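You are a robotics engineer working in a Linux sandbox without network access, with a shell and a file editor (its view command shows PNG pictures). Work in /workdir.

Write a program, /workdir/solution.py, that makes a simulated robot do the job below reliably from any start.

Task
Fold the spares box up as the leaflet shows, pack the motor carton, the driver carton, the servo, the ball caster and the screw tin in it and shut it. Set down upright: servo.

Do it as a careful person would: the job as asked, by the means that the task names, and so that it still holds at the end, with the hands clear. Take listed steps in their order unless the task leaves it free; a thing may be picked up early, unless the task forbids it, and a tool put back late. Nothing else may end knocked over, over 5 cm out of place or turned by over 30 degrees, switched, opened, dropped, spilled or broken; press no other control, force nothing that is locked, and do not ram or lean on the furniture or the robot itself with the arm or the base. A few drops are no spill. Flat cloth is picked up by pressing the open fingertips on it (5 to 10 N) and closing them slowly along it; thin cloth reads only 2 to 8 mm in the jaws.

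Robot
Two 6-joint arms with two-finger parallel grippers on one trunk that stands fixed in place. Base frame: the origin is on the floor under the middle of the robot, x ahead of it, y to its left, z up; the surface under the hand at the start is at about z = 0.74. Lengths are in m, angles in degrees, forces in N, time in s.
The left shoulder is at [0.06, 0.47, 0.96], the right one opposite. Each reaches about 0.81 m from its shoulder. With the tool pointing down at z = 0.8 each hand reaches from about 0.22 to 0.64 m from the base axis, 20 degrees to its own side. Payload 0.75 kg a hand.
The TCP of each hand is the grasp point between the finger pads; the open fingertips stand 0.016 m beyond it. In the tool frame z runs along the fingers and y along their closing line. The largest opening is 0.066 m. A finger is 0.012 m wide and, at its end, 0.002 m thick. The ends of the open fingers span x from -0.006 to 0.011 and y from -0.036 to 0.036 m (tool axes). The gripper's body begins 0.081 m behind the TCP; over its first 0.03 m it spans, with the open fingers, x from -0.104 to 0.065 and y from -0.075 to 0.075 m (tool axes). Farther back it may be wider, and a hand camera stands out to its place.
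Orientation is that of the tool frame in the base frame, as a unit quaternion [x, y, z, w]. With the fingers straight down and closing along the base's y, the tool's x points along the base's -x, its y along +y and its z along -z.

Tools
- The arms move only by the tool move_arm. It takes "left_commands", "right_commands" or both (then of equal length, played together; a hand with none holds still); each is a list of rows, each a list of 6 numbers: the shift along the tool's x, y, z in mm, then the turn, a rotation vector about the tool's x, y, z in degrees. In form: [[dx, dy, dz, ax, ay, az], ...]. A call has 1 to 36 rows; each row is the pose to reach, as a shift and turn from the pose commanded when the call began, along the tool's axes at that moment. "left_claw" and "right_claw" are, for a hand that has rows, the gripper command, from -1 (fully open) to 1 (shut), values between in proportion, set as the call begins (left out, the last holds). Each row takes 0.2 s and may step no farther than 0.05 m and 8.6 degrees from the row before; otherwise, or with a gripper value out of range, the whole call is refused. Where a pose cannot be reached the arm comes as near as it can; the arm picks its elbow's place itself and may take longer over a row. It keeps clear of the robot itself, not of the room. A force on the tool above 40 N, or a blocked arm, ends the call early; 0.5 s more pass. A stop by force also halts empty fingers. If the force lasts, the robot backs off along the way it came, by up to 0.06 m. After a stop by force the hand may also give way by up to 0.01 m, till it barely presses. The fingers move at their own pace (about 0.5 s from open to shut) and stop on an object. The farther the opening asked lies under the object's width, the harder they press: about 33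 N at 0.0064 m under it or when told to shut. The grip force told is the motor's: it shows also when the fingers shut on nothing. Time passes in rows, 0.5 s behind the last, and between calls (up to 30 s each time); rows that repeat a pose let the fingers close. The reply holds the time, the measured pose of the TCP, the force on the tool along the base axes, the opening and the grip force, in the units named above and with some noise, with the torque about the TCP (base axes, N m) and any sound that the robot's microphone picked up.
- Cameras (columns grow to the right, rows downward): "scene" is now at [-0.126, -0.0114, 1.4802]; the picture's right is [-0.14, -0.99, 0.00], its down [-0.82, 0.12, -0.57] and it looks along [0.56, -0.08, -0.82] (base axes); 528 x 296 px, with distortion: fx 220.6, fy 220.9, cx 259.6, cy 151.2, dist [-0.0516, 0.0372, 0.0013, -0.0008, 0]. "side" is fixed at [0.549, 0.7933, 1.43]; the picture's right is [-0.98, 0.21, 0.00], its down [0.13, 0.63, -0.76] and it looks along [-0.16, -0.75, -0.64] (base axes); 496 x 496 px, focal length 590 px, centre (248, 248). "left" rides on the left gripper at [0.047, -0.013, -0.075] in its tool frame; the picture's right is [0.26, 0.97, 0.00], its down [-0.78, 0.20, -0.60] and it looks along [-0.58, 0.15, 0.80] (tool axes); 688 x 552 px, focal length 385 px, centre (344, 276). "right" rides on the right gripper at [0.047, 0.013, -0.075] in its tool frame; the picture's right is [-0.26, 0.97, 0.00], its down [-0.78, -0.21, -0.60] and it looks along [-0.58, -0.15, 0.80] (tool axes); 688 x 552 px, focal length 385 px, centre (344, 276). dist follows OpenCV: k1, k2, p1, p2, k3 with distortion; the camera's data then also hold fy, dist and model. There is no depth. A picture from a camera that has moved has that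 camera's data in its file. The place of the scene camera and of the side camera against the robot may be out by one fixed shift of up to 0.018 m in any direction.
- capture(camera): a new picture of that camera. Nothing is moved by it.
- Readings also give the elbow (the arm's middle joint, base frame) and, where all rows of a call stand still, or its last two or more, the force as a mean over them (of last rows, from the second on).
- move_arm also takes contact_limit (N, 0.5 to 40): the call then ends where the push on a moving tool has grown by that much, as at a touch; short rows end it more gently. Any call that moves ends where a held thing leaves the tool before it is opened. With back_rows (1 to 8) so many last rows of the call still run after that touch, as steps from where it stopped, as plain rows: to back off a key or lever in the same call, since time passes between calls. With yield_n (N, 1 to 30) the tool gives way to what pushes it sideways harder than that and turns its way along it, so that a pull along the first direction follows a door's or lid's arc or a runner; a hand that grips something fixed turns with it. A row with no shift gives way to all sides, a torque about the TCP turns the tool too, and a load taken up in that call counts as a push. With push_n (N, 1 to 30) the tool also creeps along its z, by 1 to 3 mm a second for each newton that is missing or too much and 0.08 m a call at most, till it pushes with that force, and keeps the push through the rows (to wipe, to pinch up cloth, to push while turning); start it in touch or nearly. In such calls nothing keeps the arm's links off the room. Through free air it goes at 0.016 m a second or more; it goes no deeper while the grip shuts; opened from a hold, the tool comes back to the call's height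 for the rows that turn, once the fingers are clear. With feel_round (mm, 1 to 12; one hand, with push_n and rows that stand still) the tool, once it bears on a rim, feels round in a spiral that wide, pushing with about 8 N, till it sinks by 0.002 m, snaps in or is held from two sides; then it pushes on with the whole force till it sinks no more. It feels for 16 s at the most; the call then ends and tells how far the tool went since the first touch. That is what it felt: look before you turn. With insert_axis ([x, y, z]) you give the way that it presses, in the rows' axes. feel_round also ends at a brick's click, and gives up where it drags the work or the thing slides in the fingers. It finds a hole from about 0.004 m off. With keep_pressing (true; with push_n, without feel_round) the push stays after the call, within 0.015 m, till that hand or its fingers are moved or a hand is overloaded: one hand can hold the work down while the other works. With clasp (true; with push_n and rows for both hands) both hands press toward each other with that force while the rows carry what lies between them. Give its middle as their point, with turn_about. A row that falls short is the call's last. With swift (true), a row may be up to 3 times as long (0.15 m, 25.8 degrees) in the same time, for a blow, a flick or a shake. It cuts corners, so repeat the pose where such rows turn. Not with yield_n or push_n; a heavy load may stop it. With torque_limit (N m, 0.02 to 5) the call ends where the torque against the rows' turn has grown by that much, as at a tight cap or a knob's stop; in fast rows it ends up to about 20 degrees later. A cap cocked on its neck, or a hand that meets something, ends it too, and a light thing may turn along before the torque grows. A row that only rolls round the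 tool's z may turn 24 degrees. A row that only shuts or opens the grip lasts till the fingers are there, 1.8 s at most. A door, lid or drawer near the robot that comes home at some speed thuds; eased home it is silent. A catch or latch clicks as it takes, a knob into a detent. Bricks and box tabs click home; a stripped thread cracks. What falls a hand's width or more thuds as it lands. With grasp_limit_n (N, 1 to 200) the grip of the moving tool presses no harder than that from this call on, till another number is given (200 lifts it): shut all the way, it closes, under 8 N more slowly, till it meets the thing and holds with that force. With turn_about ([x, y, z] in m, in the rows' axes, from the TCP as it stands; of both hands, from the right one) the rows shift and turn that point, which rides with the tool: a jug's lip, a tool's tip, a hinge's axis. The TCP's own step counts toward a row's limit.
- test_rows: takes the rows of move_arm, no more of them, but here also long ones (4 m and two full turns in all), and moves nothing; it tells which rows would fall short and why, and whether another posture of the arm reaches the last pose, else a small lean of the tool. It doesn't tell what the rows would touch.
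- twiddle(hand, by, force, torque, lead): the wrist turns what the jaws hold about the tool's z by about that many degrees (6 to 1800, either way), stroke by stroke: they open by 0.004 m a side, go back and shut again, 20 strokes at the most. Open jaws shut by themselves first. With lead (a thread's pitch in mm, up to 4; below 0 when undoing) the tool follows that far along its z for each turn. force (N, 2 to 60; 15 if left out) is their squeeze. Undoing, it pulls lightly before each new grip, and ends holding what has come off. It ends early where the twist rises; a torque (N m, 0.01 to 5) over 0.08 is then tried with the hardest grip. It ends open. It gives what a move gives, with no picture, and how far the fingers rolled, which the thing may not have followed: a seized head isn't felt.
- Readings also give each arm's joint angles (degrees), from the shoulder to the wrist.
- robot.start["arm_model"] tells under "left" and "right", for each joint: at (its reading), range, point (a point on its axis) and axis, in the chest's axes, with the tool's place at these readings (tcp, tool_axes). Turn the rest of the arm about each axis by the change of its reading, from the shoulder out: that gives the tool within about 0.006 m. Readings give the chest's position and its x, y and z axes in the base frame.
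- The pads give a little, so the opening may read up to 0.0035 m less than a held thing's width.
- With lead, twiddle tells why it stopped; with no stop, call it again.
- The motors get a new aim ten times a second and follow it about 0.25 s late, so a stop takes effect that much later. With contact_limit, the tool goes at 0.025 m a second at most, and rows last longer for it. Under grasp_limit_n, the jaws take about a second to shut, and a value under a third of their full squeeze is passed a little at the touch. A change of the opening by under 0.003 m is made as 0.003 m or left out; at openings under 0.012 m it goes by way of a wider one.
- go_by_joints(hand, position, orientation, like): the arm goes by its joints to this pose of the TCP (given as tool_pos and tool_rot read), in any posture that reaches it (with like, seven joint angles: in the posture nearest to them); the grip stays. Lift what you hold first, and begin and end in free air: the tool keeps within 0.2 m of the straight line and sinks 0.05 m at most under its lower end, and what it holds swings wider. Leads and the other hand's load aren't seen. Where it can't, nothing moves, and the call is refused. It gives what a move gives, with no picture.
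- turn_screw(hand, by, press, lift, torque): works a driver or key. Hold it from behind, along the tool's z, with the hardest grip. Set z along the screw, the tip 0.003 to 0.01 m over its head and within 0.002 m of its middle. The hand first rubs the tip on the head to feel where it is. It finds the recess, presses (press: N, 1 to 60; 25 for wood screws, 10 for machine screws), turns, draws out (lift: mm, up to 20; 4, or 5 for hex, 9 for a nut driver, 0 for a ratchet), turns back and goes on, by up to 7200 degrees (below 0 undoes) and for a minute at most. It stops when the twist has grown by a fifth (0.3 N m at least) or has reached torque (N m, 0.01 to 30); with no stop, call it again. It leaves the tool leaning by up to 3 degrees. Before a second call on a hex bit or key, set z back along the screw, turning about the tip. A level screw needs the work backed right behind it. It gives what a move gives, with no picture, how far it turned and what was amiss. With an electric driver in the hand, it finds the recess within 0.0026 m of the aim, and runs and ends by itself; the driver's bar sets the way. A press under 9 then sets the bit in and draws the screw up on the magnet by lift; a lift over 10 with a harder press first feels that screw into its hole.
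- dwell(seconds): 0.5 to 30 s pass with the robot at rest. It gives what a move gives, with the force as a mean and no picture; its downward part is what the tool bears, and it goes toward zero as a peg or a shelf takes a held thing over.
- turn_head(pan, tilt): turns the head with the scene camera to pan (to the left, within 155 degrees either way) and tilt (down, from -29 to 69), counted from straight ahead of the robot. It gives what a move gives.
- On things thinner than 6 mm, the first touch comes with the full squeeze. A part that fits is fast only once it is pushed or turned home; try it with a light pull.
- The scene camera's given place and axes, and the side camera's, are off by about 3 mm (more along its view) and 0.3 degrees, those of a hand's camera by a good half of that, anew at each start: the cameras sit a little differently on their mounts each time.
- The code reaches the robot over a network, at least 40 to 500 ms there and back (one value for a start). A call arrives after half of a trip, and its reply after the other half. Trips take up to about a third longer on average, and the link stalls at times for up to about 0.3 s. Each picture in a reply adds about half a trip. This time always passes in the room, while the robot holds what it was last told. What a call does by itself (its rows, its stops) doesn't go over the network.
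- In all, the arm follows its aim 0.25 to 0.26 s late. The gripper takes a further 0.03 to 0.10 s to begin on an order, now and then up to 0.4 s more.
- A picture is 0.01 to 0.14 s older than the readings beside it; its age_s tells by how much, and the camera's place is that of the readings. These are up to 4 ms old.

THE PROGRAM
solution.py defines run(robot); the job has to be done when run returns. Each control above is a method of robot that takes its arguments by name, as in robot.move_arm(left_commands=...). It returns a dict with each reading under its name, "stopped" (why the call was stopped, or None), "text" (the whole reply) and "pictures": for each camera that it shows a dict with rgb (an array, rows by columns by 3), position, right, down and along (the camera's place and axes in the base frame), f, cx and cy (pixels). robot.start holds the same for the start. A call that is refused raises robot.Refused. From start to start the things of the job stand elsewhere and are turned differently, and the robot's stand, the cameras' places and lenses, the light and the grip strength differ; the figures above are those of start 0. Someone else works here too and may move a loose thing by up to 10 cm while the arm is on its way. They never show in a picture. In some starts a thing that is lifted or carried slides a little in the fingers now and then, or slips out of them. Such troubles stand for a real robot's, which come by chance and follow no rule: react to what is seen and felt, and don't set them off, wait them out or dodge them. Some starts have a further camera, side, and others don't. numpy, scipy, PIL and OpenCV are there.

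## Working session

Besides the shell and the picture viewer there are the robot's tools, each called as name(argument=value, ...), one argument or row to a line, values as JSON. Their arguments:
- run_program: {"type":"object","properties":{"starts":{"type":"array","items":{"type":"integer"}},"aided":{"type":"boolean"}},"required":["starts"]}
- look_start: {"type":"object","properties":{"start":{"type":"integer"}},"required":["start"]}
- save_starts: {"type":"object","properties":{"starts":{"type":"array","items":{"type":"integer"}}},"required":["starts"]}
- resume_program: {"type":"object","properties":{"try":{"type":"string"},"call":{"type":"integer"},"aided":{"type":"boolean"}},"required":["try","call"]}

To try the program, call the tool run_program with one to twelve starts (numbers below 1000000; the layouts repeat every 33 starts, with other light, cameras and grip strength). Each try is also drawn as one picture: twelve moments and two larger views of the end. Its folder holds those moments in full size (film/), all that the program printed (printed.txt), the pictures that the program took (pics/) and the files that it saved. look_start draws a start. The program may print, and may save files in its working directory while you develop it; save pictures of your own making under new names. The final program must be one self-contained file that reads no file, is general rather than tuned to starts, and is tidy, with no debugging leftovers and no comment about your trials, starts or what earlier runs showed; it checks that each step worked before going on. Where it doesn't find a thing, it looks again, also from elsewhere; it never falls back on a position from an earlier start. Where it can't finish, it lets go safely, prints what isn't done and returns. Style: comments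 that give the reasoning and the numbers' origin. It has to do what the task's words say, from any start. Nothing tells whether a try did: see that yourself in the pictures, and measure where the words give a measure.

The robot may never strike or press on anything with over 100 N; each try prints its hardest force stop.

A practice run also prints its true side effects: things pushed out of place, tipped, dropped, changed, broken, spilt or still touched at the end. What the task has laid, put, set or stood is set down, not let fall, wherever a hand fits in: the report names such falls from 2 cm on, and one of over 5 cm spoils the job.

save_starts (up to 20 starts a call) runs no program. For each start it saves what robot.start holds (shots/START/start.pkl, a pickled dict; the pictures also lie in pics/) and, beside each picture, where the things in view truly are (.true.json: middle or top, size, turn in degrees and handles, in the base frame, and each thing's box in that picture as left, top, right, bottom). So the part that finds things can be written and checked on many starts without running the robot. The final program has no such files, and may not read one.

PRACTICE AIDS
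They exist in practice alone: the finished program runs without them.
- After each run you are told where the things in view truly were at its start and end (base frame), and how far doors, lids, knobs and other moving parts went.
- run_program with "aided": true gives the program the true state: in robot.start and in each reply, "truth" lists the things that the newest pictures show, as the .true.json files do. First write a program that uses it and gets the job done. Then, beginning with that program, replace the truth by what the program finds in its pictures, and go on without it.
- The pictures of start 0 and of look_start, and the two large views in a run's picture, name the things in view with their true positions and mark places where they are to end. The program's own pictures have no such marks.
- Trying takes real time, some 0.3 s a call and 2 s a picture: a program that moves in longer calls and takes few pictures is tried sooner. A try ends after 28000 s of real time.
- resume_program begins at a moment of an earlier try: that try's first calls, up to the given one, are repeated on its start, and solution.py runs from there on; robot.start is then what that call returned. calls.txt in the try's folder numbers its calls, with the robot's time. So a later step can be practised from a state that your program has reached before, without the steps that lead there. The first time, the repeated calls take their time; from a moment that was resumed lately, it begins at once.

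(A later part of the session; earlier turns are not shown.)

```bash
cd /workdir && cat src/c_box.py src/f_fold.py
```

```text
# ---------------------------------------------------------------- the blank

# Box frame, in mm: origin under the middle of the floor, u across towards the side wall
# that is far from the robot, v towards the lid, z up. Sizes were measured on the blank.
CARD = 3.0
U, V, Z = np.eye(3)
NEAR, FAR, FRONT, REAR = -1, 1, -1, 1


def mirrored(half):
    return half + [(-u, v) for u, v in reversed(half)]


def blank():
    """Each panel's parent, a point of its crease, its way out from there and its outline."""
    panels = {
        "floor": (None, (0, 0), V, mirrored([(91.5, -76.5), (91.5, 76.5)])),
        "front": ("floor", (0, -76.5), -V, mirrored([(94.3, -121.5), (94.3, -76.5)])),
        "rim": ("front", (0, -121.5), -V, mirrored([(89.9, -128.5), (90, -121.5)])),
        "inner": ("rim", (0, -128.5), -V, mirrored([(33, -171.7), (35, -175), (67, -175), (69, -171.7),
                                                    (87.3, -171.7), (89.9, -128.5)])),
        "back": ("floor", (0, 76.5), V, mirrored([(92.5, 76.5), (92.5, 121.7)])),
        "lid": ("back", (0, 121.7), V, mirrored([(88.2, 121.7), (88.2, 265)])),
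        "flap": ("lid", (0, 265), V, mirrored([(82.7, 265), (70.7, 302)])),
    }
    for s in (NEAR, FAR):
        def flip(points):
            return [(s * u, v) for u, v in points[::s]]
        panels["side", s] = ("floor", (91.5 * s, 0), s * U,
                             flip([(91.5, -74.3), (137.5, -74.3), (137.5, 74.3), (91.5, 74.3)]))
        panels["ear", s, FRONT] = (("side", s), (115 * s, -73.5), -V, flip(
            [(95.7, -132.3), (125.5, -132.3), (136, -112.3), (136, -73.5), (95.7, -73.5)]))
        panels["ear", s, REAR] = (("side", s), (115 * s, 73.5), V, flip(
            [(95.2, 73.5), (135.7, 73.5), (135.7, 106), (125.7, 126.2), (95.2, 126.2)]))
        panels["wing", s] = ("lid", (87 * s, 200), s * U, flip(
            [(87, 128), (95, 129.8), (103, 135), (110, 143), (117, 154), (124.7, 167.5),
             (124.7, 243.8), (87, 258.5)]))
    return panels


PANELS = blank()
CREASES = list(PANELS)[1:]


def fold(angles):
    """Where each panel of the flat blank goes (4 x 4, mm) at these crease angles (degrees)."""
    frames = {"floor": np.eye(4)}
    for name in CREASES:
        parent, point, out, _ = PANELS[name]
        R = turn(np.cross(out, Z), angles.get(name, 0) * DEG)
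        p = np.r_[point, CARD / 2]
        frames[name] = frames[parent] @ pose(R, p - R @ p)
    return frames


# ---------------------------------------------------------------- folding

def lean(du=0.0, dv=0.0):
    """Direction of the fingers when the hand leans over towards +u and +v (degrees)."""
    return -unit([np.tan(du * DEG), np.tan(dv * DEG), 1])


def about(T, point, axis, angle):
    R = turn(unit(axis), angle * DEG)
    return pose(R, point - R @ point) @ T


def fingertip(side, width):
    """End of one finger's pad in the tool frame."""
    return TIP + (0, side * width / 2, 0)


class Folder(Body):
    """The steps that turn the blank into a box. self.box is its pose, self.angles its creases."""

    def at(self, p, along, closing, tip=TIP):
        """Tool pose that puts `tip` on the point p (mm); all directions in the box frame."""
        R = self.box[:3, :3] @ tool_axes(along, closing)
        return pose(R, apply(self.box, np.divide(p, 1000)) - R @ tip)

    def where(self, hand, tip=TIP):
        return apply(inv(self.box) @ self.arms[hand].now, tip) * 1000

    def spot(self, panel, point, angle=None):
        """A point of the flat blank where it is now, or with that panel folded to `angle`."""
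        angles = self.angles if angle is None else {**self.angles, panel: angle}
        return apply(fold(angles)[panel], point)

    def rise(self, hand, height=0.11):
        T = self.arms[hand].now
        lift = TABLE + height - apply(T, TIP)[2]
        if lift > 0.005:
            self.follow({hand: [shifted(T, UP * lift)]}, hold=0, relax=False)

    def park(self, hand):
        side = self.arms[hand].side
        self.rise(hand)
        self.jump(hand, pose(tool_axes([0.15, -0.15 * side, -1], np.array([0.6 * side, 0.8, 0])),
                             [0.33, 0.33 * side, 0.97]))

    def come(self, hand, T, width, height=0.11, **extra):
        """Cross over at a safe height, then come straight down to T."""
        self.rise(hand, height)
        self.jump(hand, shifted(T, UP * max(0, TABLE + height - apply(T, TIP)[2])))
        self.follow({hand: [T]}, claws={hand: width}, free=True, grasp_limit_n=200)

    def pin(self, hand, point, along, closing, force=10, width=0):
        """Hold the card down on the table with the shut fingers."""
        self.come(hand, self.at([*point, 14], along, closing), width)
        self.follow({hand: [self.at([*point, 6], along, closing)]}, push={hand: -UP * force})

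    def slide(self, hand, point, place):
        """Slide the blank to a place (x, y, turn) under the two open fingertips."""
        goal = pose(turn(UP, place[2] * DEG), (*place[:2], TABLE))
        for _ in range(3):
            gap, twisted = apart(self.box, goal)
            if gap < 0.007 and twisted < 2.5 * DEG:
                break
            T = self.at([*point, CARD], -Z, U * self.arms[hand].side)
            self.come(hand, shifted(T, UP * 0.01), OPEN)
            self.follow({hand: [T]}, step=0.004, push={hand: -UP * 5})
            self.follow({hand: [goal @ inv(self.box) @ T]}, step=0.015, push={hand: -UP * 4}, hold=2)
            self.rise(hand)
            self.look()

    def pinch(self, crease, out, length, closing, roll=44):
        """Bend a short panel up from flat: one finger holds its parent down, the other
        presses on its edge, and the hand rolls about the first."""
        hand = "left"
        arm, side = self.arms[hand], np.sign(closing @ out)
        width = min(OPEN, (length + 13) / 1000)
        slant = 2.8 / (length + 10)     # the outer finger reaches down beside the card
        inside = np.r_[crease, CARD] - 8 * out
        T = self.at(inside, -Z - slant * out, closing, fingertip(-side, width))
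        self.come(hand, shifted(T, UP * 0.011), width)
        self.settle(hand, shifted(T, UP * 0.007))
        self.follow({hand: [T]}, step=0.004, push={hand: -UP * 4})
        self.note("down %s %s" % (self.where(hand, fingertip(-side, width)).round(1), self.where(hand, fingertip(side, width)).round(1)))
        self.grip(hand, 0, rows=6, grasp_limit_n=5)
        self.note("shut %s %s" % (self.where(hand, fingertip(-side, arm.width)).round(1), self.where(hand, fingertip(side, arm.width)).round(1)))
        self.follow({hand: [T]}, step=0.004, push={hand: -UP * 14})
        self.grip(hand, 0, grasp_limit_n=8)
        pivot, axis = apply(arm.now, fingertip(-side, arm.width)), self.box[:3, :3] @ np.cross(out, Z)
        turns = [about(arm.now, pivot, axis, a) for a in np.r_[np.arange(1, 8), np.linspace(8, roll, 8)]]
        self.follow({hand: turns}, step=0.004, push={hand: -UP * 14})
        self.note("pinched", hand)
        self.follow({hand: [shifted(arm.now, UP * 0.004)]}, hold=0)
        self.follow({hand: [shifted(arm.now, UP * 0.008)]}, claws={hand: OPEN}, grasp_limit_n=200)
        self.rise(hand)

    def roll(self, hand, crease, axis, angles, step=0.004, **extra):
        """Turn the hand, from its last aim, about a crease that lies on the table."""
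        T, point = self.arms[hand].goal, apply(self.box, np.r_[crease, CARD / 2] / 1000)
        return self.follow({hand: [about(T, point, self.box[:3, :3] @ axis, a) for a in angles]},
                           step=step, onward=True, **extra)

    def tip_side(self, s, roll=54):
        """Take the raised rear ear by its edges and tip the side wall up with it."""
        hand = "left"
        arm, start = self.arms[hand], self.angles["side", s]
        middle = self.spot(("ear", s, REAR), [115.5 * s, 98.5, CARD / 2])
        T = self.at([*middle[:2], 4.5], -Z, U)
        self.come(hand, shifted(T, UP * 0.011), 0.058)
        self.settle(hand, T)
        self.grip(hand, 0, rows=4)
        self.note("ear grip", hand)
        self.roll(hand, (91.5 * s, 0), -s * V, np.linspace(0, roll, 10)[1:], push={hand: -UP * 3})
        self.take(self.robot.dwell(seconds=20 if start > 10 else 1))
        self.note("tipped", hand)
        back = 0.45 * (start + roll) + 3
        self.roll(hand, (91.5 * s, 0), s * V, np.linspace(0, back, 5)[1:], step=0.008)
        self.grip(hand, 0.056)
        self.follow({hand: [shifted(arm.now, -arm.now[:3, 2] * 0.06)]})
        self.rise(hand)

    def crease_side(self, s, roll=47):
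        """Close the jaws on the side wall, which stands it up, and lay it over far beyond that."""
        hand = "left"
        edge = self.spot(("side", s), [137.5 * s, 0, 0])[0]
        middle = s * max(91.5, abs(edge) + 7 - 33)
        T = self.at([middle, 0, CARD], -Z, U)
        self.come(hand, shifted(T, UP * 0.011), OPEN)
        self.follow({hand: [T]}, step=0.004, push={hand: -UP * 3})
        self.grip(hand, 0, rows=5)
        self.note("clamped", hand)
        self.roll(hand, (middle, 0), -s * V, np.linspace(0, roll, 10)[1:], push={hand: -UP * 5})
        self.note("over", hand)
        self.take(self.robot.dwell(seconds=30))
        self.note("held", hand)
        self.roll(hand, (middle, 0), s * V, np.linspace(0, roll + 3, 8)[1:], step=0.008)
        self.grip(hand, 0.04)
        self.rise(hand)

    def crease_ear(self, s, e, to=142):
        """Clamp the ear of a standing side wall and turn it in with the wrist, well past its place."""
        hand, ear = "left", ("ear", s, e)
        held = [116.5 * s, 111.5 * e, CARD / 2]

        def hold(side, angle):
            frame = fold({("side", s): side, ear: angle})[ear]
            # The closing line points so that the wrist has the whole turn before it.
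            return self.at(apply(frame, held), -s * frame[:3, 0], -e * frame[:3, 2])

        side, start = self.angles["side", s], self.angles[ear]
        self.come(hand, hold(side, start), 0.03)
        self.grip(hand, 0)
        self.note("ear clamp", hand)
        self.follow({hand: [hold(np.interp(a, [start, start + 40], [side, 87]), a)
                            for a in np.linspace(start, to, 22)]}, step=0.008)
        self.take(self.robot.dwell(seconds=20))
        self.note("ear over", hand)
        self.follow({hand: [hold(np.interp(a, [80, to], [side, 87]), a) for a in np.linspace(to, 80, 9)]}, step=0.01)
        self.grip(hand, 0.024)
        self.rise(hand)

    def haul(self, hand, s, place, v=0):
        """Take a standing side wall between the pads, which squares the box to them, and slide it."""
        wall = fold(self.angles)["side", s]
        T = self.at(apply(wall, [112 * s, v, CARD / 2]), -s * wall[:3, 0], self.arms[hand].side * -s * wall[:3, 2])
        self.come(hand, T, 0.03)
        self.grip(hand, 0)
        goal = pose(turn(UP, place[2] * DEG), (*place[:2], TABLE))
        self.follow({hand: [goal @ inv(self.box) @ T]}, step=0.02)
        self.grip(hand, 0.024)
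        self.rise(hand)

    def hold_ear(self, s, e, side, angle):
        """Tool pose with that ear between the pads; the wrist has the ear's whole turn before it."""
        frame = fold({("side", s): side, ("ear", s, e): angle})["ear", s, e]
        return self.at(apply(frame, [117.5 * s, 111.5 * e, CARD / 2]), -s * frame[:3, 0], -e * frame[:3, 2])

    def set_crease(self, e, ear, roll):
        """Hold the box by an ear and tip it over its front or rear edge: the table bends that crease."""
        hand, side = "left", ("side", ear[1])
        self.come(hand, self.hold_ear(*ear[1:], self.angles[side], self.angles[ear]), 0.03)
        self.grip(hand, 0)
        self.follow({hand: [self.hold_ear(*ear[1:], 88, 90)]}, step=0.005)
        self.roll(hand, (0, 76.5 * e), -e * U, np.linspace(0, roll, 12)[1:], step=0.015)
        self.take(self.robot.dwell(seconds=20))
        self.note("tipped", hand)
        self.roll(hand, (0, 76.5 * e), e * U, np.linspace(0, roll, 12)[1:], step=0.02)
        self.grip(hand, 0.024)
        self.rise(hand)

    def hold_side(self, place):
        """Take the near side wall, slide the box to its place and keep it there with that wall upright."""
        def hold(angle):
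            wall = fold({("side", NEAR): angle})["side", NEAR]
            return self.at(apply(wall, [-106, 24, CARD / 2]), wall[:3, 0] - 0.55 * V, wall[:3, 2])

        self.come("left", hold(self.angles["side", NEAR]), 0.03)
        self.grip("left", 0)
        self.box = pose(turn(UP, place[2] * DEG), (*place[:2], TABLE))
        self.follow({"left": [hold(88.5)]}, step=0.02)
        self.settle("left", hold(88.5))
        self.follow({"left": [hold(88.5)]}, push={"left": -UP * 7})

    def roll_front(self):
        """The upper finger turns the inner wall over while the lower one backs the front wall."""
        hand = "right"
        start = [self.angles[n] for n in ("front", "rim", "inner")]

        def upper(angles, tilt, width, reach=35, back=0):
            edge = apply(fold(dict(zip(("front", "rim", "inner"), angles)))["inner"], [-20, -171.7, 0])
            slope = max(110 - tilt, sum(angles))
            reach = np.interp(sum(angles), [50, 90], [28, reach])
            tip = edge + (43.2 - reach) * np.array([0, np.cos(slope * DEG), -np.sin(slope * DEG)]) - back * V
            return self.at(tip, lean(0, -tilt), V, fingertip(1, width))

        self.come(hand, upper(start, 38, 0, back=14), 0, height=0.13)
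        self.follow({hand: [upper(a, 38, 0) for a in (start, (35, 7, 6), (50, 11, 9))]}, step=0.008)
        self.note("third", hand)
        self.follow({hand: [upper((50, 11, 9), 38, 0.044)]}, onward=True, hold=2, relax=False)
        self.follow({hand: [upper(a, 38, 0.044) for a in ((58, 15, 12), (65, 20, 15))]}, step=0.008, onward=True, claws={hand: 0.044})
        self.note("half", hand)
        push = self.press(hand, [upper(a, t, 0.044) for a, t in (
            ((71, 24, 19), 40), ((77, 28, 23), 42), ((81, 33, 27), 44), ((84, 37, 30), 44), ((86, 42, 36), 34),
            ((87, 48, 42), 25), ((88, 52, 46), 21), ((88, 56, 50), 19))], self.box[:3, :3] @ (0, 2, -1))
        push = self.press(hand, [upper(a, t, 0.034, r) for a, t, r in (
            ((88, 60, 54), 16, 28), ((88, 66, 60), 16, 30), ((88, 72, 66), 16, 32))], push, claws={hand: 0.034})
        push = self.press(hand, [upper((88, 72, 66), t, 0.034, 32) for t in (8, 0)], push)
        self.follow({hand: [self.at([-20, -66, 20], -Z, V)]}, claws={hand: 0.026}, onward=True, hold=2)
        self.note("narrow", hand)
        self.press(hand, [self.at([-20, -66, z], -Z, V) for z in (14, 9, 7)], (0, 0, -2))
        self.follow({hand: [self.at([-20, -73, 7], -Z, V)] * 3}, claws={hand: 0}, onward=True, hold=3)
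        self.note("squeezed", hand)
        self.grip(hand, 0, rows=8)
        self.note("squeezed", hand)
        self.grip(hand, 0.026)
        self.rise(hand)

    def take_front(self, hand, u=0, width=0.03):
        """Clamp the finished front wall from above."""
        T = self.at([u, -73, 22], -Z, V)
        self.come(hand, T, width)
        self.grip(hand, 0)
        return T

    def carry(self, hand, place):
        """Slide the box, which that hand holds, to a place (x, y, turn) and keep it down there."""
        goal = pose(turn(UP, place[2] * DEG), (*place[:2], TABLE))
        T = goal @ inv(self.box) @ self.arms[hand].goal
        self.follow({hand: [T]}, step=0.02)
        self.settle(hand, T)
        self.box = goal

    def set_back(self, place, roll=88):
        """Tip the tray over its rear edge, so that the table bends the back wall up."""
        hand = "left"
        self.take_front(hand)
        self.carry(hand, place)
        self.roll(hand, (0, 76.5), -U, np.linspace(0, roll, 16)[1:], step=0.02)
        self.take(self.robot.dwell(seconds=20))
        self.note("tipped", hand)
        self.roll(hand, (0, 76.5), U, np.linspace(0, roll, 16)[1:], step=0.025)
        self.grip(hand, 0.04)
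        self.rise(hand)

    def hold_wing(self, s, angle, skew=25, back=0.0):
        frame = fold({**self.angles, ("wing", s): angle})["wing", s]
        along = -frame[:3, :3] @ (np.cos(skew * DEG) * V + np.sin(skew * DEG) * s * U)
        return self.at(apply(frame, [114 * s, 230, CARD / 2]) - back * along, along, s * frame[:3, 2])

    def crease_wing(self, s, to=150, wait=20):
        """Clamp the wing from the lid's free end and turn it in with the wrist."""
        hand, start = "left", max(self.angles["wing", s], 15 * s)
        self.rise(hand, 0.22)
        self.jump(hand, self.hold_wing(s, start, back=60))
        self.follow({hand: [self.hold_wing(s, start)]}, claws={hand: 0.04}, free=True, grasp_limit_n=200)
        self.grip(hand, 0)
        self.note("wing clamp", hand)
        self.follow({hand: [self.hold_wing(s, a) for a in np.linspace(start, to, 24)]}, step=0.008)
        self.note("wing over", hand)
        self.take(self.robot.dwell(seconds=wait))
        self.follow({hand: [self.hold_wing(s, a) for a in np.linspace(to, 88, 10)]}, step=0.01)
        self.grip(hand, 0.024)
        self.follow({hand: [self.hold_wing(s, 88, back=70)]})

    def hold_flap(self, back, angle, off=0.0):
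        frame = fold({"back": back, "flap": angle})["flap"]
        return self.at(apply(frame, [0, 285 + off, CARD / 2]), -frame[:3, 1], -frame[:3, 2])

    def crease_flap(self, to=106):
        """Clamp the flap from its free edge and turn it over the lid."""
        hand, back = "left", self.angles["back"] + 0.75 * self.angles["lid"]
        self.rise(hand, 0.22)
        self.jump(hand, self.hold_flap(back, 10, 60))
        self.follow({hand: [self.hold_flap(back, 10)]}, claws={hand: 0.04}, free=True, grasp_limit_n=200)
        self.grip(hand, 0)
        self.note("flap clamp", hand)
        self.follow({hand: [self.hold_flap(back, a) for a in np.linspace(10, to, 24)]}, step=0.02)
        self.note("flap over", hand)
        self.take(self.robot.dwell(seconds=20))
        self.follow({hand: [self.hold_flap(back, a) for a in np.linspace(to, 62, 8)]}, step=0.02)
        self.grip(hand, 0.024)
        self.follow({hand: [self.hold_flap(back, 62, 60)]})

    def behind_lid(self, back, lid, off=0.0):
        frame = fold({"back": back, "lid": lid})["lid"]
        pitch = np.interp(back + lid, [35, 100], [2, 35]) * DEG
        reach = np.interp(back + lid, [50, 100], [232, 205])
        return self.at(apply(frame, [0, reach, -off]), [0, -np.cos(pitch), -np.sin(pitch)], -Z)

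    def over_hinge(self, lid, off=0.0, width=0.06):
        """One fingertip on the lid and the other behind the back wall."""
        frame = fold({"back": 90, "lid": lid})["lid"]
        lower = np.array([0, 78.5 + off, 36])
        _, v, z = apply(inv(frame), lower)
        upper = apply(frame, [0, v + np.sqrt((1000 * width) ** 2 - z ** 2), 0])
        closing = unit(upper - lower)
        return self.at(upper, np.cross(U, closing), -closing, fingertip(-1, width))

    def before_front(self, off=0.0, height=24):
        return self.at([0, -78.5 - off, height], lean(0, -45), -U)

    def shoehorn(self, v, tilt, height=50):
        return self.at([0, v - 2, height], lean(0, -tilt), V)

    def shut(self):
        start = self.angles["back"] + 0.75 * self.angles["lid"]
        self.rise("left", 0.2)
        T = self.behind_lid(start, 0, 12)
        self.jump("left", shifted(T, -T[:3, 2] * 0.06 + UP * 0.02))
        self.follow({"left": [T]}, claws={"left": 0})
        self.follow({"left": [self.behind_lid(b, np.interp(b, [start, start + 25], [0, 12])) for b in np.linspace(start, 90, 10)]}, step=0.015)
        self.note("up", "left")
        self.grip("right", 0.024)
        self.rise("right", 0.07)
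        self.follow({"right": [self.before_front(45, 75), self.before_front(25)]}, claws={"right": 0.06})
        self.follow({"right": [self.before_front(4)]}, step=0.006)
        self.settle("right", self.before_front(3))
        self.note("stop", "right")
        T = self.arms["left"].goal
        self.follow({"left": [shifted(T, T[:3, 1] * 0.03)]}, claws={"left": 0.06}, step=0.01)
        self.note("open", "left")
        self.follow({"left": [self.over_hinge(a, np.interp(a, [15, 50], [12, 0])) for a in np.linspace(20, 56, 8)]}, step=0.006, onward=True)
        self.note("lid 56", "left")
        push = self.press("left", [self.over_hinge(a) for a in (62, 67, 70, 70)], self.box[:3, :3] @ (0, -1, -3), most=10)
        self.follow({"right": [self.before_front(40), self.shoehorn(-115, 10)]}, claws={"right": 0})
        self.follow({"right": [self.shoehorn(-97, 8)]}, step=0.01)
        self.note("ready", "right")
        self.cap("side")
        self.press("right", [self.shoehorn(v, t) for v, t in ((-90, 8), (-84, 10), (-78, 13), (-72, 16), (-66, 20), (-64, 20), (-64, 20))], self.box[:3, :3] @ (0, 2, 0))
        self.note("pushed", "left")
        self.cap("side")
        push = self.press("left", [self.over_hinge(a) for a in (74, 78, 81, 83, 83)], push, most=18)
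        self.follow({"right": [self.shoehorn(-72, 28, 75), self.shoehorn(-45, 28, 75)]}, step=0.015)
        self.note("out", "right")
        self.press("right", [self.shoehorn(-45, 28, z) for z in (62, 54, 48, 46, 46)], (0, 0, -4), most=14)
        self.follow({"left": [shifted(self.arms["left"].now, self.box[:3, :3] @ (0, 0.02, 0.05))]})
        self.note("left off", "right")
        self.cap("side")
        self.rise("right")
```

```bash
cd /workdir && cat v/x2.py v/dev.py v/dry.py v/flat.py v/chk.py v/crop.py v/m.py v/last.sh; cat solution.py; cat runs/041_start15/solution.py
```

```text
from chk import *
from flat import true_box
import traceback
NAMES={'front wall':'front','wall top':'rim','inner wall':'inner','left side':('side',-1),'right side':('side',1),'left front ear':('ear',-1,-1),'right front ear':('ear',1,-1),'left back ear':('ear',-1,1),'right back ear':('ear',1,1),'back wall':'back','lid':'lid','lid flap':'flap','left lid wing':('wing',-1),'right lid wing':('wing',1)}
QUIET=('clock','left_','right_','chest','head pan','left joints allow','right joints allow','stops so far')
class X(Folder):
    def __init__(s,robot,check=True):
        s.f=open('log.txt','w',buffering=1);s.n=-1;s.shots=[];s.angles={};s.tang={};s.things={};s.cl={};s.check=check;s.box=None
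        st=pickle.load(open('/workdir/shots/15/start.pkl','rb'))
        s.robot=robot;s.arms={h:Arm(st,h) for h in HANDS}
        E=pickle.load(open('/workdir/v/err15.pkl','rb'))
        for h in HANDS: s.arms[h].errors=E[h]
        r=robot.start
        if 'left_tool_pos' not in r: r=robot.dwell(seconds=0.5)
        s.take(r)
        for a in s.arms.values():
            if r['clock']>0: a.command=a.chain(a.q)[0]
            a.goal=a.now
        s.look()
    def truth(s,r):
        for t in r.get('truth',[]):
            s.things[t['name']]=t
            if 'now' in t and t['name'][11:] in NAMES: s.tang[NAMES[t['name'][11:]]]=t['now']
        s.fresh=r.get('truth',[])
    def take(s,r):
        s.n+=1;s.truth(r)
        for l in r['text'].split('\n'):
            if not l.startswith(QUIET): print('   #',s.n,l[:200],file=s.f)
        return Body.take(s,r)
    def tbox(s):
        b=s.things['spares box'];A=[(0,0)];B=[b['centre'][:2]];yaw=b['yaw']
        piv={'front wall':(0,-.0765),'back wall':(0,.0765),'left side':(-.0915,0),'right side':(.0915,0)}
        for t in s.fresh:
            if t['name'][11:] in piv and 'pivot' in t: A.append(piv[t['name'][11:]]);B.append(t['pivot'][:2])
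        A=np.array(A,float);B=np.array(B);a=A-A.mean(0);b=B-B.mean(0)
        if np.ptp(A,axis=0).max()>0.1: yaw=(np.degrees(np.arctan2((a[:,0]*b[:,1]-a[:,1]*b[:,0]).sum(),(a*b).sum()))+yaw)/2
        R=turn(UP,yaw*DEG);return pose(R,[*(B.mean(0)-R[:2,:2]@A.mean(0)),TABLE])
    def cap(s,*cams):
        for c in cams:
            r=s.robot.capture(camera=c);s.n+=1;s.truth(r)
            s.shots.append(dict(n=s.n,cam=c,pic=r['pictures'][c],q={h:s.arms[h].q for h in HANDS},w={h:s.arms[h].width for h in HANDS},truth=s.fresh,ang=dict(s.tang),things=dict(s.things)))
    def look(s):
        if s.box is not None or 'spares box' not in s.things or not s.fresh: s.cap('scene')
        s.box=s.tbox();s.angles={**{n:0 for n in CREASES},**s.tang}
    def follow(s,paths,**k):
        if s.check:
            for h,P in paths.items():
                a=s.arms[h];q=a.q;w=k.get('claws',{}).get(h,a.width) if k.get('claws') else a.width
                for T in P[::-3][::-1]:
                    q,_=a.solve(T,q);qs={g:s.arms[g].q for g in HANDS};qs[h]=q;ws={g:s.arms[g].width for g in HANDS};ws[h]=w
                    merge(s.cl,clearances(s.arms,qs,ws,s.box,s.tang,[h]))
        return Folder.follow(s,paths,**k)
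    def note(s,tag,h=None):
        b=s.things['spares box'];o='(%.3f %.3f %.0f%s)'%(*b['centre'][:2],b['yaw'],' t%s'%b['tilt'] if b['tilt'] else '')
        if h: a=s.arms[h];o+=' tip%s F%s w%.0f'%(s.where(h).round().astype(int).tolist(),a.force.round().astype(int).tolist(),a.width*1000)
        last=getattr(s,'last',{})
        print(s.n,tag,o,' '.join('%s=%.0f'%(nm(k),v) for k,v in s.tang.items() if abs(v-last.get(k,0))>0.9),file=s.f)
        s.last={k:(v if abs(v-last.get(k,0))>0.9 else last.get(k,0)) for k,v in s.tang.items()}
    def done(s,tag,skip=()):
        s.look();s.note(tag)
        t=brief({k:v for k,v in s.cl.items() if 'fing-' not in k or not any(k.endswith('-'+x) for x in ('floor',)+tuple(skip))});s.cl={}
        if t: print('      near:',t,file=s.f)
    def save(s): pickle.dump(s.shots,open('shots.pkl','wb'))
def runner(f):
    def run(robot):
        e=X(robot)
        try: f(e)
        except Exception: print(traceback.format_exc()[-600:],file=e.f)
        e.save()
    return run
import sys,pickle,glob
sys.path.insert(0,'/workdir/v')
for f in sorted(glob.glob('/workdir/src/[a-z]_*.py')): exec(compile(open(f).read(),f,'exec'))
np.set_printoptions(suppress=True,linewidth=200,precision=3)
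import sys; sys.path.insert(0,'/workdir/v')
from chk import *
st=pickle.load(open('/workdir/shots/15/start.pkl','rb'))
class R0:
    def dwell(s,**k): pass
class D(Folder):
    def __init__(s):
        s.arms={h:Arm(st,h) for h in HANDS};s.angles={n:0 for n in CREASES};s.robot=R0();s.cl={};s.miss=0;s.leaf=0.545
        for h in HANDS: s.arms[h].q=s.arms[h].posture(pose(tool_axes([0.15,-0.15*s.arms[h].side,-1],np.array([0.6*s.arms[h].side,0.8,0])),[0.33,0.33*s.arms[h].side,0.97]));s.arms[h].goal=s.arms[h].now
    def take(s,r): pass
    def note(s,*a): pass
    def look(s): pass
    def chk(s,hs):
        merge(s.cl,clearances(s.arms,{h:s.arms[h].q for h in HANDS},{h:s.arms[h].width for h in HANDS},s.box,s.angles,hs,s.leaf))
    def follow(s,paths,step=0.03,claws=None,onward=False,**k):
        for h,P in paths.items():
            a=s.arms[h]
            if claws and h in claws: a.width=claws[h]
            L=line(a.now,P,0.03,10*DEG)
            for i,T in enumerate(L):
                q0=a.q;a.q,m=a.solve(T,a.q);s.miss=max(s.miss,m)
                merge(s.cl,{h[0]+':jumpdeg':45-abs(a.q-q0).max()/DEG})
                if i%2==0 or i==len(L)-1: s.chk([h])
            a.goal=P[-1]
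        return True
    def settle(s,h,T,**k): s.follow({h:[T]})
    def jump(s,h,T):
        a=s.arms[h];a.q,m=a.solve(T,a.posture(T));s.miss=max(s.miss,m);a.goal=T;s.chk([h])
    def grip(s,h,w,**k): s.arms[h].width=max(w,0.003)
    def done(s,tag,skip=(),lim=15):
        t=brief({k:v for k,v in s.cl.items() if 'fing-' not in k or not any(k.endswith('-'+x) for x in ('floor',)+tuple(skip))},lim)
        print(' ',tag,'MISS %.0f'%(s.miss*1000) if s.miss>0.001 else '',t);s.cl={};s.miss=0
d=D()
def place(x,y,a): d.box=pose(turn(UP,a*DEG),[x,y,TABLE])
def test(tag,ws={},**P):
    qs={};ms=''
    for h,T in P.items():
        a=d.arms[h];qs[h],m=a.solve(T,a.posture(T))
        if m>0.001: ms+=' MISS %s %.0f'%(h,m*1000)
    c=clearances(d.arms,qs,{h:ws.get(h,0) for h in P},d.box,d.angles,list(P))
    print(tag,ms,' '.join(h[0]+str(np.degrees(q).round().astype(int).tolist()) for h,q in qs.items()),'hands=%.0f'%c.get('hands',999),brief(c))
import numpy as np, cv2
from scipy.spatial.transform import Rotation as Rot
from g import project
HALF=np.array([(0,-171.7),(33,-171.7),(35,-175),(67,-175),(69,-171.7),(87.3,-171.7),(89.9,-128.5),(90,-122.5),(95.7,-122.5),(95.7,-132.3),(125.5,-132.3),(136,-112.3),(136,-74.3),(137.5,-74.3),(137.5,74.3),(135.7,74.3),(135.7,106),(125.7,126.2),(95.2,126.2),(88.2,128),(95,129.8),(103,135),(110,143),(117,154),(124.7,167.5),(124.7,243.8),(88.2,258),(88.2,265.3),(82.7,265.3),(70.7,302),(0,302)],float)/1000
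def outline(half=None):
    h=HALF if half is None else half
    return np.vstack([h[1:-1],(h[1:-1]*[-1,1])[::-1]])
def samples(poly,step=0.004):
    P=[];N=[];I=[]
    for i,(a,b) in enumerate(zip(poly,np.roll(poly,-1,0))):
        L=np.linalg.norm(b-a)
        if L<0.008: continue
        n=int(L/step); t=(b-a)/L
        for s in np.linspace(0.002,L-0.002,max(n,2)):
            P.append(a+t*s);N.append([t[1],-t[0]]);I.append(i)
    return np.array(P),np.array(N),np.array(I)
def T_of(p):
    T=np.eye(4);R=np.stack([p['right'],p['down'],p['along']],1);u,_,vt=np.linalg.svd(R);T[:3,:3]=u@vt;T[:3,3]=p['position'];return T
def with_T(p,T):
    q=dict(p);q['right'],q['down'],q['along']=T[:3,0],T[:3,1],T[:3,2];q['position']=T[:3,3];return q
def box_T(x,y,yaw,z=0.74):
    T=np.eye(4);T[:3,:3]=Rot.from_euler('z',yaw,degrees=True).as_matrix();T[:3,3]=x,y,z;return T
def samp(img,uv):
    return cv2.remap(img,(uv[...,0]-0.5).astype(np.float32),(uv[...,1]-0.5).astype(np.float32),cv2.INTER_LINEAR,borderValue=np.nan if img.ndim==2 else (np.nan,)*3)
def fit(p,T,ranges=(45,30,20,12,8,5,3,3),th=0.0026,prior=(0.01,0.06),poly=None):
    """T: camera in the box frame"""
    P,N,I=samples(outline() if poly is None else poly)
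    img=np.log(cv2.GaussianBlur(p['rgb'].astype(np.float32),(0,0),0.8)+8)
    lin=cv2.GaussianBlur(p['rgb'].astype(np.float32),(0,0),0.7)
    T0=T.copy()
    for rg in ranges:
        facing=((T[:2,3]-P)*N).sum(1)>0
        z=np.where(facing,th*0.5,th)
        P3=np.c_[P,z];N3=np.c_[N,0*z]
        q=with_T(p,T);uv=project(q,P3);t=project(q,P3+1e-3*np.c_[-N[:,1],N[:,0],0*z])-uv
        n=np.c_[t[:,1],-t[:,0]];n/=np.linalg.norm(n,axis=1)[:,None]
        n*=np.sign((n*(project(q,P3+1e-3*N3)-uv)).sum(1))[:,None]
        s=np.arange(-rg-3,rg+3.01,0.5)
        pr=samp(lin,uv[:,None]+n[:,None]*s[None,:,None])
        b=pr[...,2]
        g=(b[:,4:-8]-b[:,8:-4]); inn=pr[:,:-12];out=pr[:,12:]
        chroma=lambda c:np.log((c[...,0]+5)/(c[...,2]+5))
        ok=(chroma(out)-chroma(inn)>0.15)&(out[...,0]>0.3*inn[...,0])&(inn[...,2]>1.4*out[...,2])
        g=np.nan_to_num(g); gs=np.where(ok,g,0)
        k=gs.argmax(1);ar=np.arange(len(k));good=(gs[ar,k]>12)&(k>0)&(k<g.shape[1]-1)&((P3-T[:3,3])@T[:3,2]>0.03)
        k=np.clip(k,1,g.shape[1]-2);a,c,d=g[ar,k-1],g[ar,k],g[ar,k+1]
        off=s[6:-6][k]+0.5*np.clip(0.5*(a-d)/np.minimum(a-2*c+d,-1e-6),-1,1)
        tgt=(uv+n*off[:,None])[good];nn=n[good];PP=P3[good]
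        if good.sum()<10: return T,0,9,None
        for it in range(4):
            def res(x):
                D=np.eye(4);D[:3,:3]=Rot.from_rotvec(x[3:]).as_matrix();D[:3,3]=x[:3];T2=T@D
                E=np.linalg.inv(T0)@T2
                return np.r_[((project(with_T(p,T2),PP)-tgt)*nn).sum(1),np.r_[E[:3,3]/prior[0],Rot.from_matrix(E[:3,:3]).as_rotvec()/prior[1]]*max(1,rg/2)],T2
            r,_=res(np.zeros(6));J=np.stack([(res(e*1e-5)[0]-r)/1e-5 for e in np.eye(6)],1)
            sc=max(0.6,rg/4);w=1/(1+(r/sc)**2);w[-6:]=1
            H=J.T@(J*w[:,None]);x=-np.linalg.solve(H,J.T@(w*r));r,T=res(x)
    r=r[:-6]
    return T,int((abs(r)<1.2).sum()),float(np.median(abs(r))),dict(nn=nn,I=I[good],r=r,tgt=tgt,cov=np.linalg.inv(H),P=PP)
def ortho_box(p,T,res=0.0003,z=0.0026,u=(-0.145,0.145),v=(-0.185,0.31)):
    U,V=np.meshgrid(np.arange(u[1],u[0],-res),np.arange(v[1],v[0],-res),indexing='ij')
    return samp(p['rgb'].astype(np.float32),project(with_T(p,T),np.stack([U,V,U*0+z],-1)))
def true_box(things):
    """least squares on the listed pivots, better than the rounded yaw"""
    piv={'inner wall':(0,-.1285),'wall top':(0,-.1215),'front wall':(0,-.0765),'back wall':(0,.0765),'lid':(0,.1217),'lid flap':(0,.265),'left side':(-.0915,0),'right side':(.0915,0)}
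    A=[];B=[]
    for t in things:
        n=t['name']
        if n=='spares box': A.append((0,0));B.append(t['centre'][:2]);yaw=t['yaw']
        elif n[11:] in piv: A.append(piv[n[11:]]);B.append(t['pivot'][:2])
    A=np.array(A);B=np.array(B);a=A-A.mean(0);b=B-B.mean(0)
    if np.ptp(A,axis=0).max()>0.1: yaw=np.degrees(np.arctan2((a[:,0]*b[:,1]-a[:,1]*b[:,0]).sum(),(a*b).sum()))
    c=B.mean(0)-Rot.from_euler('z',yaw,degrees=True).apply(np.r_[A.mean(0),0])[:2]
    return box_T(*c,yaw)
from dev import *
from scipy.spatial import cKDTree
def _box(x,y,z,d=8):
    g=[np.linspace(a,b,max(2,int((b-a)/d)+1)) for a,b in (x,y,z)]
    P=np.stack(np.meshgrid(*g,indexing='ij'),-1).reshape(-1,3)
    on=np.any([(P[:,i]==g[i][0])|(P[:,i]==g[i][-1]) for i in range(3)],0)
    return P[on]
BODY=np.vstack([_box((-35,35),(-78,78),(-112,-75)),_box((-120,-55),(-22,22),(-150,-95)),_box((-55,-35),(-15,15),(-150,-112)),_box((40,65),(-28,28),(-100,-78)),_box((-30,30),(-30,30),(-200,-112))])
def fingers(w):
    P=[]
    for z in np.arange(16,-76,-4.):
        k=min((16-z)/76,1)
        for x in np.linspace(-6-28*k,11+17*k,4):
            for y in (0,2+26*k):
                P+=[(x,w/2+y,z),(x,-w/2-y,z)]
    return np.array(P)
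def cloud(arm,q,w):
    T=arm.actual(q);_,pts,_=arm.chain(q)
    F=apply(T,fingers(w*1000)/1000);Bd=apply(T,BODY/1000)
    links=np.vstack([np.linspace(pts[4],pts[2],25),np.linspace(pts[2],pts[1],20)])
    return F,Bd,links
def panel_dist(P,name,frames):
    Q=apply(inv(frames[name]),P);poly=np.array(PANELS[name][3],np.float32)
    a=poly;b=np.roll(poly,-1,0);d=b-a
    t=np.clip(((Q[:,None,:2]-a)*d).sum(2)/(d*d).sum(1),0,1);e=np.linalg.norm(Q[:,None,:2]-a-t[...,None]*d,axis=2).min(1)
    x,y=Q[:,0:1],Q[:,1:2];ins=(((a[:,1]>y)!=(b[:,1]>y))&(x<d[:,0]*(y-a[:,1])/np.where(d[:,1]==0,1e-9,d[:,1])+a[:,0])).sum(1)%2==1
    return np.hypot(np.where(ins,0,e),np.maximum(abs(Q[:,2]-1.5)-1.5,0))
def nm(n): return n if isinstance(n,str) else {-1:'n',1:'f'}[n[1]]+({'side':'S','wing':'W'}.get(n[0]) or {-1:'FE',1:'BE'}[n[2]])
def clearances(arms,qs,ws,B,angles,hands=HANDS,leaf=0.545):
    out={};C={h:cloud(arms[h],qs[h],ws[h]) for h in qs};fr=fold(angles)
    for h in hands:
        F,Bd,L=C[h];A=np.vstack([F,Bd]);k=h[0]+':';q=qs[h];a=arms[h]
        out[k+'table']=min(Bd[:,2].min(),L[:,2].min()-0.035)*1000-740
        m=(A[:,1]>-0.15)&(A[:,1]<0.45)&(A[:,2]<1.02)
        if m.any(): out[k+'leaf']=((leaf+(A[m,2]-.74)*.555-A[m,0])*0.875).min()*1000
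        out[k+'plat']=np.hypot(np.maximum(A[:,0]-.175,0),np.maximum(A[:,2]-.833,0)).min()*1000
        out[k+'wristdeg']=abs(q[4])/DEG; out[k+'limdeg']=np.minimum(q-a.limits[:,0],a.limits[:,1]-q).min()/DEG
        out[k+'elbowdeg']=(q[2]-a.limits[2,0])/DEG
        Pb=apply(inv(B),Bd)*1000;Pf=apply(inv(B),F)*1000
        for n in PANELS:
            out[k+'body-'+nm(n)]=panel_dist(Pb,n,fr).min(); out[k+'fing-'+nm(n)]=panel_dist(Pf,n,fr).min()
    if len(C)==2:
        l,r=C['left'],C['right'];tl,tr=cKDTree(np.vstack(l[:2])),cKDTree(np.vstack(r[:2]))
        out['hands']=1000*min(tl.query(np.vstack(r[:2]))[0].min(),tl.query(r[2])[0].min()-.035,tr.query(l[2])[0].min()-.035,cKDTree(l[2]).query(r[2])[0].min()-.07)
    return out
def brief(out,lim=15):
    return ' '.join('%s=%.0f'%(k,v) for k,v in out.items() if v<(6 if 'fing-' in k else 10 if 'elbow' in k else lim))
def merge(a,b):
    for k,v in b.items(): a[k]=min(a.get(k,1e9),v)
    return a
import sys,pickle,glob; sys.path.insert(0,'/workdir/v')
import numpy as np,cv2
from g import project
from m import montage
d=sorted(glob.glob('/workdir/runs/*'))[-1] if len(sys.argv)<5 else sys.argv[4]
S=[s for s in pickle.load(open(d+'/shots.pkl','rb')) if s['cam']==sys.argv[1]]
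if len(sys.argv)>3 and sys.argv[3]!='all': S=[S[int(i)] for i in sys.argv[3].split(',')]
ims=[];r=int(sys.argv[2])
for s in S:
    im=s['pic']['rgb'][...,::-1]
    if r:
        c=project(s['pic'],np.array(s['things']['spares box']['centre'])+[0,0,0.04]).astype(int)
        im=cv2.copyMakeBorder(im,r,r,r,r,0)[c[1]:c[1]+2*r,c[0]:c[0]+2*r];im=cv2.resize(im,(420,420),interpolation=cv2.INTER_CUBIC)
    ims.append(np.ascontiguousarray(im))
cv2.imwrite('/workdir/pics/t.png',montage(ims,3,1.0 if r else 0.7,[str(s['n']) for s in S]))
import sys, cv2, numpy as np
def montage(files, cols, scale=1.0, labels=None):
    ims=[cv2.imread(f) if isinstance(f,str) else f for f in files]
    ims=[cv2.resize(i,None,fx=scale,fy=scale,interpolation=cv2.INTER_AREA if scale<1 else cv2.INTER_CUBIC) for i in ims]
    h=max(i.shape[0] for i in ims); w=max(i.shape[1] for i in ims)
    rows=(len(ims)+cols-1)//cols
    out=np.zeros((rows*h,cols*w,3),np.uint8)
    for k,i in enumerate(ims):
        r,c=divmod(k,cols); out[r*h:r*h+i.shape[0],c*w:c*w+i.shape[1]]=i
        lab=labels[k] if labels else (files[k].split('/')[-1][:-4] if isinstance(files[k],str) else str(k))
        cv2.putText(out,str(lab),(c*w+3,r*h+14),cv2.FONT_HERSHEY_SIMPLEX,0.5,(0,255,255),1)
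    return out
if __name__=='__main__':
    out,cols,scale=sys.argv[1],int(sys.argv[2]),float(sys.argv[3])
    cv2.imwrite(out,montage(sys.argv[4:],cols,scale))
d=$(ls -d /workdir/runs/* | tail -1); echo $d; cat $d/log.txt
import sys; sys.path.insert(0,'/workdir/v')
from x2 import *
CH=('front','rim','inner')
def job(e):
    e.tang.update(back=36,flap=62,lid=0);e.tang['wing',1]=86;e.tang['wing',-1]=87;e.look();e.note('start');e.park('left')
    e.take_front('right');e.carry('right',(0.38,0.05,-6))
    e.shut();e.done('shut',CH);e.park('right');e.park('left');e.take(e.robot.dwell(seconds=30));e.done('end');e.cap('side')
run=runner(job)
import sys; sys.path.insert(0,'/workdir/v')
from x2 import *
CH=('front','rim','inner')
SL={'motor carton':(51,10),'servo':(3,-20),'ball caster':(3,39),'driver carton':(-47,-20),'screw tin':(-47,38)}
def pack(e,name):
    t=e.things[name];c=np.array(t['centre']);a=t['yaw']*DEG;L=np.array([np.cos(a),np.sin(a),0]);w=t['size'][1]
    arm=e.arms['right']
    if name=='screw tin': L=unit((c-arm.shoulder)*[1,1,0])
    if L@(c-arm.shoulder)<0: L=-L
    I=pose(np.stack([np.cross(L,UP),L,UP],1),[*c[:2],TABLE])
    R=tool_axes(lean(0,-15),-U);G=pose(R,np.array([0,2,0.006*1000])/1000-R@TIP)
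    if arm.posture(I@G)[5]>150*DEG or arm.posture(I@G)[5]<-150*DEG: R=tool_axes(lean(0,-15),U);G=pose(R,np.array([0,2,6])/1000-R@TIP)
    e.come('right',I@G,min(OPEN,w+0.022));e.follow({'right':[I@G]},claws={'right':0},hold=6,grasp_limit_n=14);e.note('got '+name,'right')
    e.rise('right');T=e.box@pose(None,[*np.divide(SL[name],1000),0.0035])@G
    e.follow({'right':[shifted(T,UP*0.1)]},step=0.04);e.follow({'right':[shifted(T,UP*0.01)]},step=0.02);e.follow({'right':[T]},step=0.005,hold=2)
    e.grip('right',w+0.009,grasp_limit_n=200);e.rise('right');e.note('put '+name,'right')
def job(e):
    e.tang.update(back=37);e.tang['wing',1]=86;e.look();e.note('start');e.take_front('right');e.carry('right',(0.38,0.06,-6));e.grip('right',0.04);e.park('right');e.look()
    e.crease_flap();e.park('left');e.done('flap',CH);e.cap('side')
    e.take_front('right');e.carry('right',(0.36,0.0,0));e.grip('right',0.04);e.park('right');e.look()
    st=json.load(open('/workdir/shots/15/pics/000_scene.true.json'))
    for t in st['things']:
        if t['name'] in SL: e.things[t['name']]=t
    for n in SL: pack(e,n)
    e.park('right');e.done('packed',CH);e.cap('side')
    e.take_front('right');e.carry('right',(0.38,0.05,-6))
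    e.shut();e.done('shut',CH);e.park('right');e.park('left');e.take(e.robot.dwell(seconds=20));e.done('end');e.cap('side')
import json
run=runner(job)
```

View /workdir/start0/pics/000_scene.png

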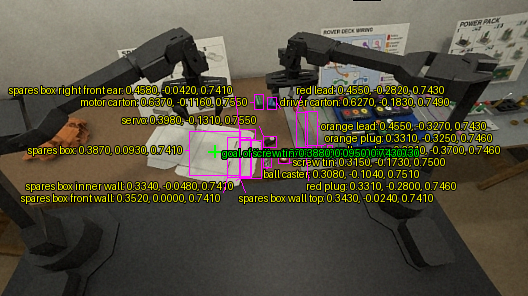

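```bash
cd /workdir && cat v/g.py v/lay.py v/cal6.py; ls runs; ls runs/046_start15; ls shots/0 shots/0/pics; cat runs/046_start15/log.txt | head -70
```

```text
import numpy as np, cv2
def project(p,P):
    P=np.asarray(P,float); d=P-p['position']
    x=d@p['right'];y=d@p['down'];z=d@p['along']
    x=x/z;y=y/z
    if 'dist' in p:
        k1,k2,p1,p2,k3=p['dist']; r=x*x+y*y; g=1+k1*r+k2*r*r+k3*r**3
        x,y=x*g+2*p1*x*y+p2*(r+2*x*x), y*g+p1*(r+2*y*y)+2*p2*x*y
    return np.stack([p['f']*x+p['cx'],p.get('fy',p['f'])*y+p['cy']],-1)
def ortho(p,x0,x1,y0,y1,z,res):
    # image up = +x, left = +y
    xs=np.arange(x1,x0,-res); ys=np.arange(y1,y0,-res)
    X,Y=np.meshgrid(xs,ys,indexing='ij')
    uv=project(p,np.stack([X,Y,np.full_like(X,z)],-1)).astype(np.float32)
    return cv2.remap(p['rgb'][...,::-1].copy(),uv[...,0]-0.5,uv[...,1]-0.5,cv2.INTER_CUBIC)
import sys,json,glob,pickle; sys.path.insert(0,'/workdir/v')
from flat import *
from m import montage
res=0.003
X,Y=np.meshgrid(np.arange(0.80,0.15,-res),np.arange(0.62,-0.42,-res),indexing='ij')
px=lambda P:np.c_[(0.62-P[:,1])/res,(0.80-P[:,0])/res]
ims=[];H={}
for s in range(33):
    st=pickle.load(open(f'shots/{s}/start.pkl','rb'));p=st['pictures'].get('side',st['pictures']['scene'])
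    im=np.nan_to_num(samp(p['rgb'].astype(np.float32),project(p,np.stack([X,Y,X*0+.74],-1)))).astype(np.uint8)[...,::-1].copy()
    th={}
    for f in glob.glob(f'shots/{s}/pics/*.true.json'):
        for t in json.load(open(f))['things']: th[t['name']]=t
    for n,t in th.items():
        if 'handles' in t: H[n]=1
    o=outline()+[0.42,0.15]
    cv2.polylines(im,[px(o).astype(np.int32)],True,(0,255,0),1)
    ims.append(im)
    print(s,'side' in st['pictures'],th['spares box']['centre'][:2],th['spares box']['yaw'],' '.join('%s(%.2f,%.2f)'%(n[:3] if n!='screw tin' else 'tin',*th[n]['centre'][:2]) for n in ('motor carton','driver carton','servo','ball caster','screw tin') if n in th))
print(H.keys())
cv2.imwrite('pics/lay.png',montage(ims[:30],5,1.0))
import sys;sys.path.insert(0,'v')
from cal3 import out,least_squares,true_box,with_T,cam
from g import project as proj
from dev import *
L=pickle.load(open(f'runs/005_start15/log.pkl','rb'));B=true_box(L[0]['truth']+[t for r in L for t in r['truth']]);E={}
for h in HANDS:
    a=Arm(L[0],h);d=[]
    for r,e in zip(L[1:],out[15]):
        if e['h']==h and e['n']>60: a.read(r);e['qq']=a.q;e['ok']=abs(e['inf']['r'])<1;d.append(e)
    def res(x):
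        R=[]
        for e in d:
            i=e['inf'];k=e['ok'];R.append(((proj(with_T(cam,inv(B)@a.camera(e['qq'],x*a.SPREAD)),i['P'][k])-i['tgt'][k])*i['nn'][k]).sum(1))
        return np.concatenate(R+[x*3])
    s=least_squares(res,np.zeros(20));print(s.x,np.sqrt(np.mean(s.fun**2)));E[h]=s.x*a.SPREAD
pickle.dump(E,open('v/err15.pkl','wb'))
003_start0
004_start26
005_start15
005_start48
005_start81
006_start15
007_start15
008_start15
009_start15
010_start15
011_start15
012_start15
013_start15
014_start15
015_start15
016_start15
017_start15
018_start15
019_start15
020_start15
021_start15
022_start15
023_start15
024_start15
025_start15
026_start15
027_start15
028_start15
029_start15
030_start15
031_start15
032_start15
033_start15
034_start15
035_start15
036_start15
037_start15
038_start15
039_start15
040_start15
041_start15
042_start15
043_start15
044_start15
045_start15
046_start15
calls.txt
film
film.png
log.txt
pics
printed.txt
shots.pkl
solution.py
shots/0:
pics
start.pkl

shots/0/pics:
000_left.json
000_left.png
000_left.true.json
000_right.json
000_right.png
000_right.true.json
000_scene.json
000_scene.png
000_scene.true.json
000_side.json
000_side.png
000_side.true.json
   # 0 taken
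1 start (0.358 0.000 0) flap=62 nW=87 fW=85 back=36
12 up (0.381 0.050 -6) tip[1, 63, 126] F[-3, 3, -2] w0 lid=10 back=90 rim=80 inner=101 front=90 fS=89 nS=89 fBE=84 nBE=84
19 stop (0.382 0.053 -6) tip[2, -81, 25] F[2, 0, -1] w60 lid=13 inner=100 fBE=90
20 open (0.382 0.052 -6) tip[1, 79, 105] F[1, 1, 0] w60 
21 lid 56 (0.382 0.052 -6) tip[4, 59, 55] F[1, 2, -1] w60 lid=57 nBE=90
22   press [-1. -1. -1.] [ 2.  3. -3.] (0.382 0.052 -6) tip[2, 58, 51] F[2, 3, -6] w60 lid=65 fW=86
23   press [-1. -1. -1.] [ 1.  2. -2.] (0.382 0.052 -6) tip[1, 56, 51] F[2, 4, -6] w60 lid=69
24   press [-1. -2. -1.] [ 1.  2. -0.] (0.382 0.052 -6) tip[0, 55, 51] F[-1, 6, -6] w60 lid=70
25   press [-1. -3. -1.] [ 1.  2. -0.] (0.382 0.052 -6) tip[1, 54, 51] F[1, 7, 1] w60 
27 ready (0.379 0.046 -7) tip[0, -99, 51] F[1, 0, 0] w0 lid=69
29   press [-0.  1.  1.] [ 1.  0. -1.] (0.379 0.046 -7) tip[1, -92, 49] F[-11, -16, 1] w0 flap=73
30   press [-1.  1.  2.] [-1.  0. -2.] (0.379 0.046 -7) tip[-1, -86, 48] F[11, 14, -5] w0 flap=82
31   press [-1.  1.  4.] [-1. -2. -3.] (0.379 0.046 -7) tip[-1, -82, 47] F[11, 12, 0] w0 flap=87
32   press [-1.  1.  5.] [ 2. -5. -3.] (0.381 0.048 -6) tip[2, -79, 47] F[12, 8, 0] w0 
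33   press [-1.  3.  5.] [ 4. -7. -3.] (0.383 0.052 -6) tip[5, -75, 47] F[12, 3, 0] w0 flap=85
34   press [-2.  2.  5.] [-1.  4.  2.] (0.381 0.049 -8) tip[-1, -62, 52] F[-4, -10, -3] w0 flap=108 lid=67
35   press [-2.  1.  5.] [-1.  4.  3.] (0.381 0.049 -8) tip[-1, -62, 53] F[4, 2, -3] w0 
35 pushed (0.381 0.049 -8) tip[2, 52, 54] F[-2, 7, 1] w60 
37   press [-1. -4. -4.] [ 2. -1.  4.] (0.381 0.049 -8) tip[2, 51, 54] F[-8, 15, 11] w59 flap=107 lid=68
38   press [ 1. -7. -9.] [ 2. -0.  7.] (0.382 0.048 -8) tip[2, 51, 55] F[-8, 18, 15] w59 
39   press [  2.  -9. -14.] [ 3. -2.  8.] (0.383 0.046 -7) tip[3, 49, 55] F[-11, 21, 20] w59 flap=105 lid=71
40   press [  2.  -8. -16.] [ 3. -2.  9.] (0.383 0.046 -7) tip[4, 49, 54] F[-12, 22, 24] w59 flap=103 lid=72
41   press [  2.  -8. -16.] [ 4. -2.  8.] (0.383 0.046 -7) tip[4, 49, 54] F[-8, 19, 24] w59 
42 out (0.380 0.045 -7) tip[-1, -48, 75] F[-7, -9, -2] w0 flap=88 lid=92 back=89
43   press [-0. -0. -1.] [-2. -5. -8.] (0.379 0.045 -7) tip[-1, -52, 54] F[2, 3, 5] w0 
44   press [-0. -1.  0.] [-1. -1. -3.] (0.379 0.045 -7) tip[-1, -48, 51] F[-10, -12, 3] w0 fW=88
45   press [-1. -1.  1.] [-0. -0. -1.] (0.379 0.045 -7) tip[0, -47, 47] F[1, 1, 4] w0 
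46   press [-1. -1.  2.] [ 0. -1. -1.] (0.379 0.045 -7) tip[0, -48, 45] F[2, 3, 6] w0 
47   press [-1. -2.  2.] [-0. -0. -1.] (0.379 0.045 -7) tip[0, -47, 45] F[1, 3, -6] w0 
48 left off (0.379 0.045 -7) tip[0, -47, 46] F[5, 5, -6] w0 
51 shut (0.379 0.045 -7) 
      near: r:fing-lid=0 r:body-flap=10 r:fing-flap=0 l:table=7 l:fing-back=0 l:body-lid=6 l:fing-lid=0 l:body-flap=0 l:fing-flap=0
57 end (0.379 0.045 -7) 
```

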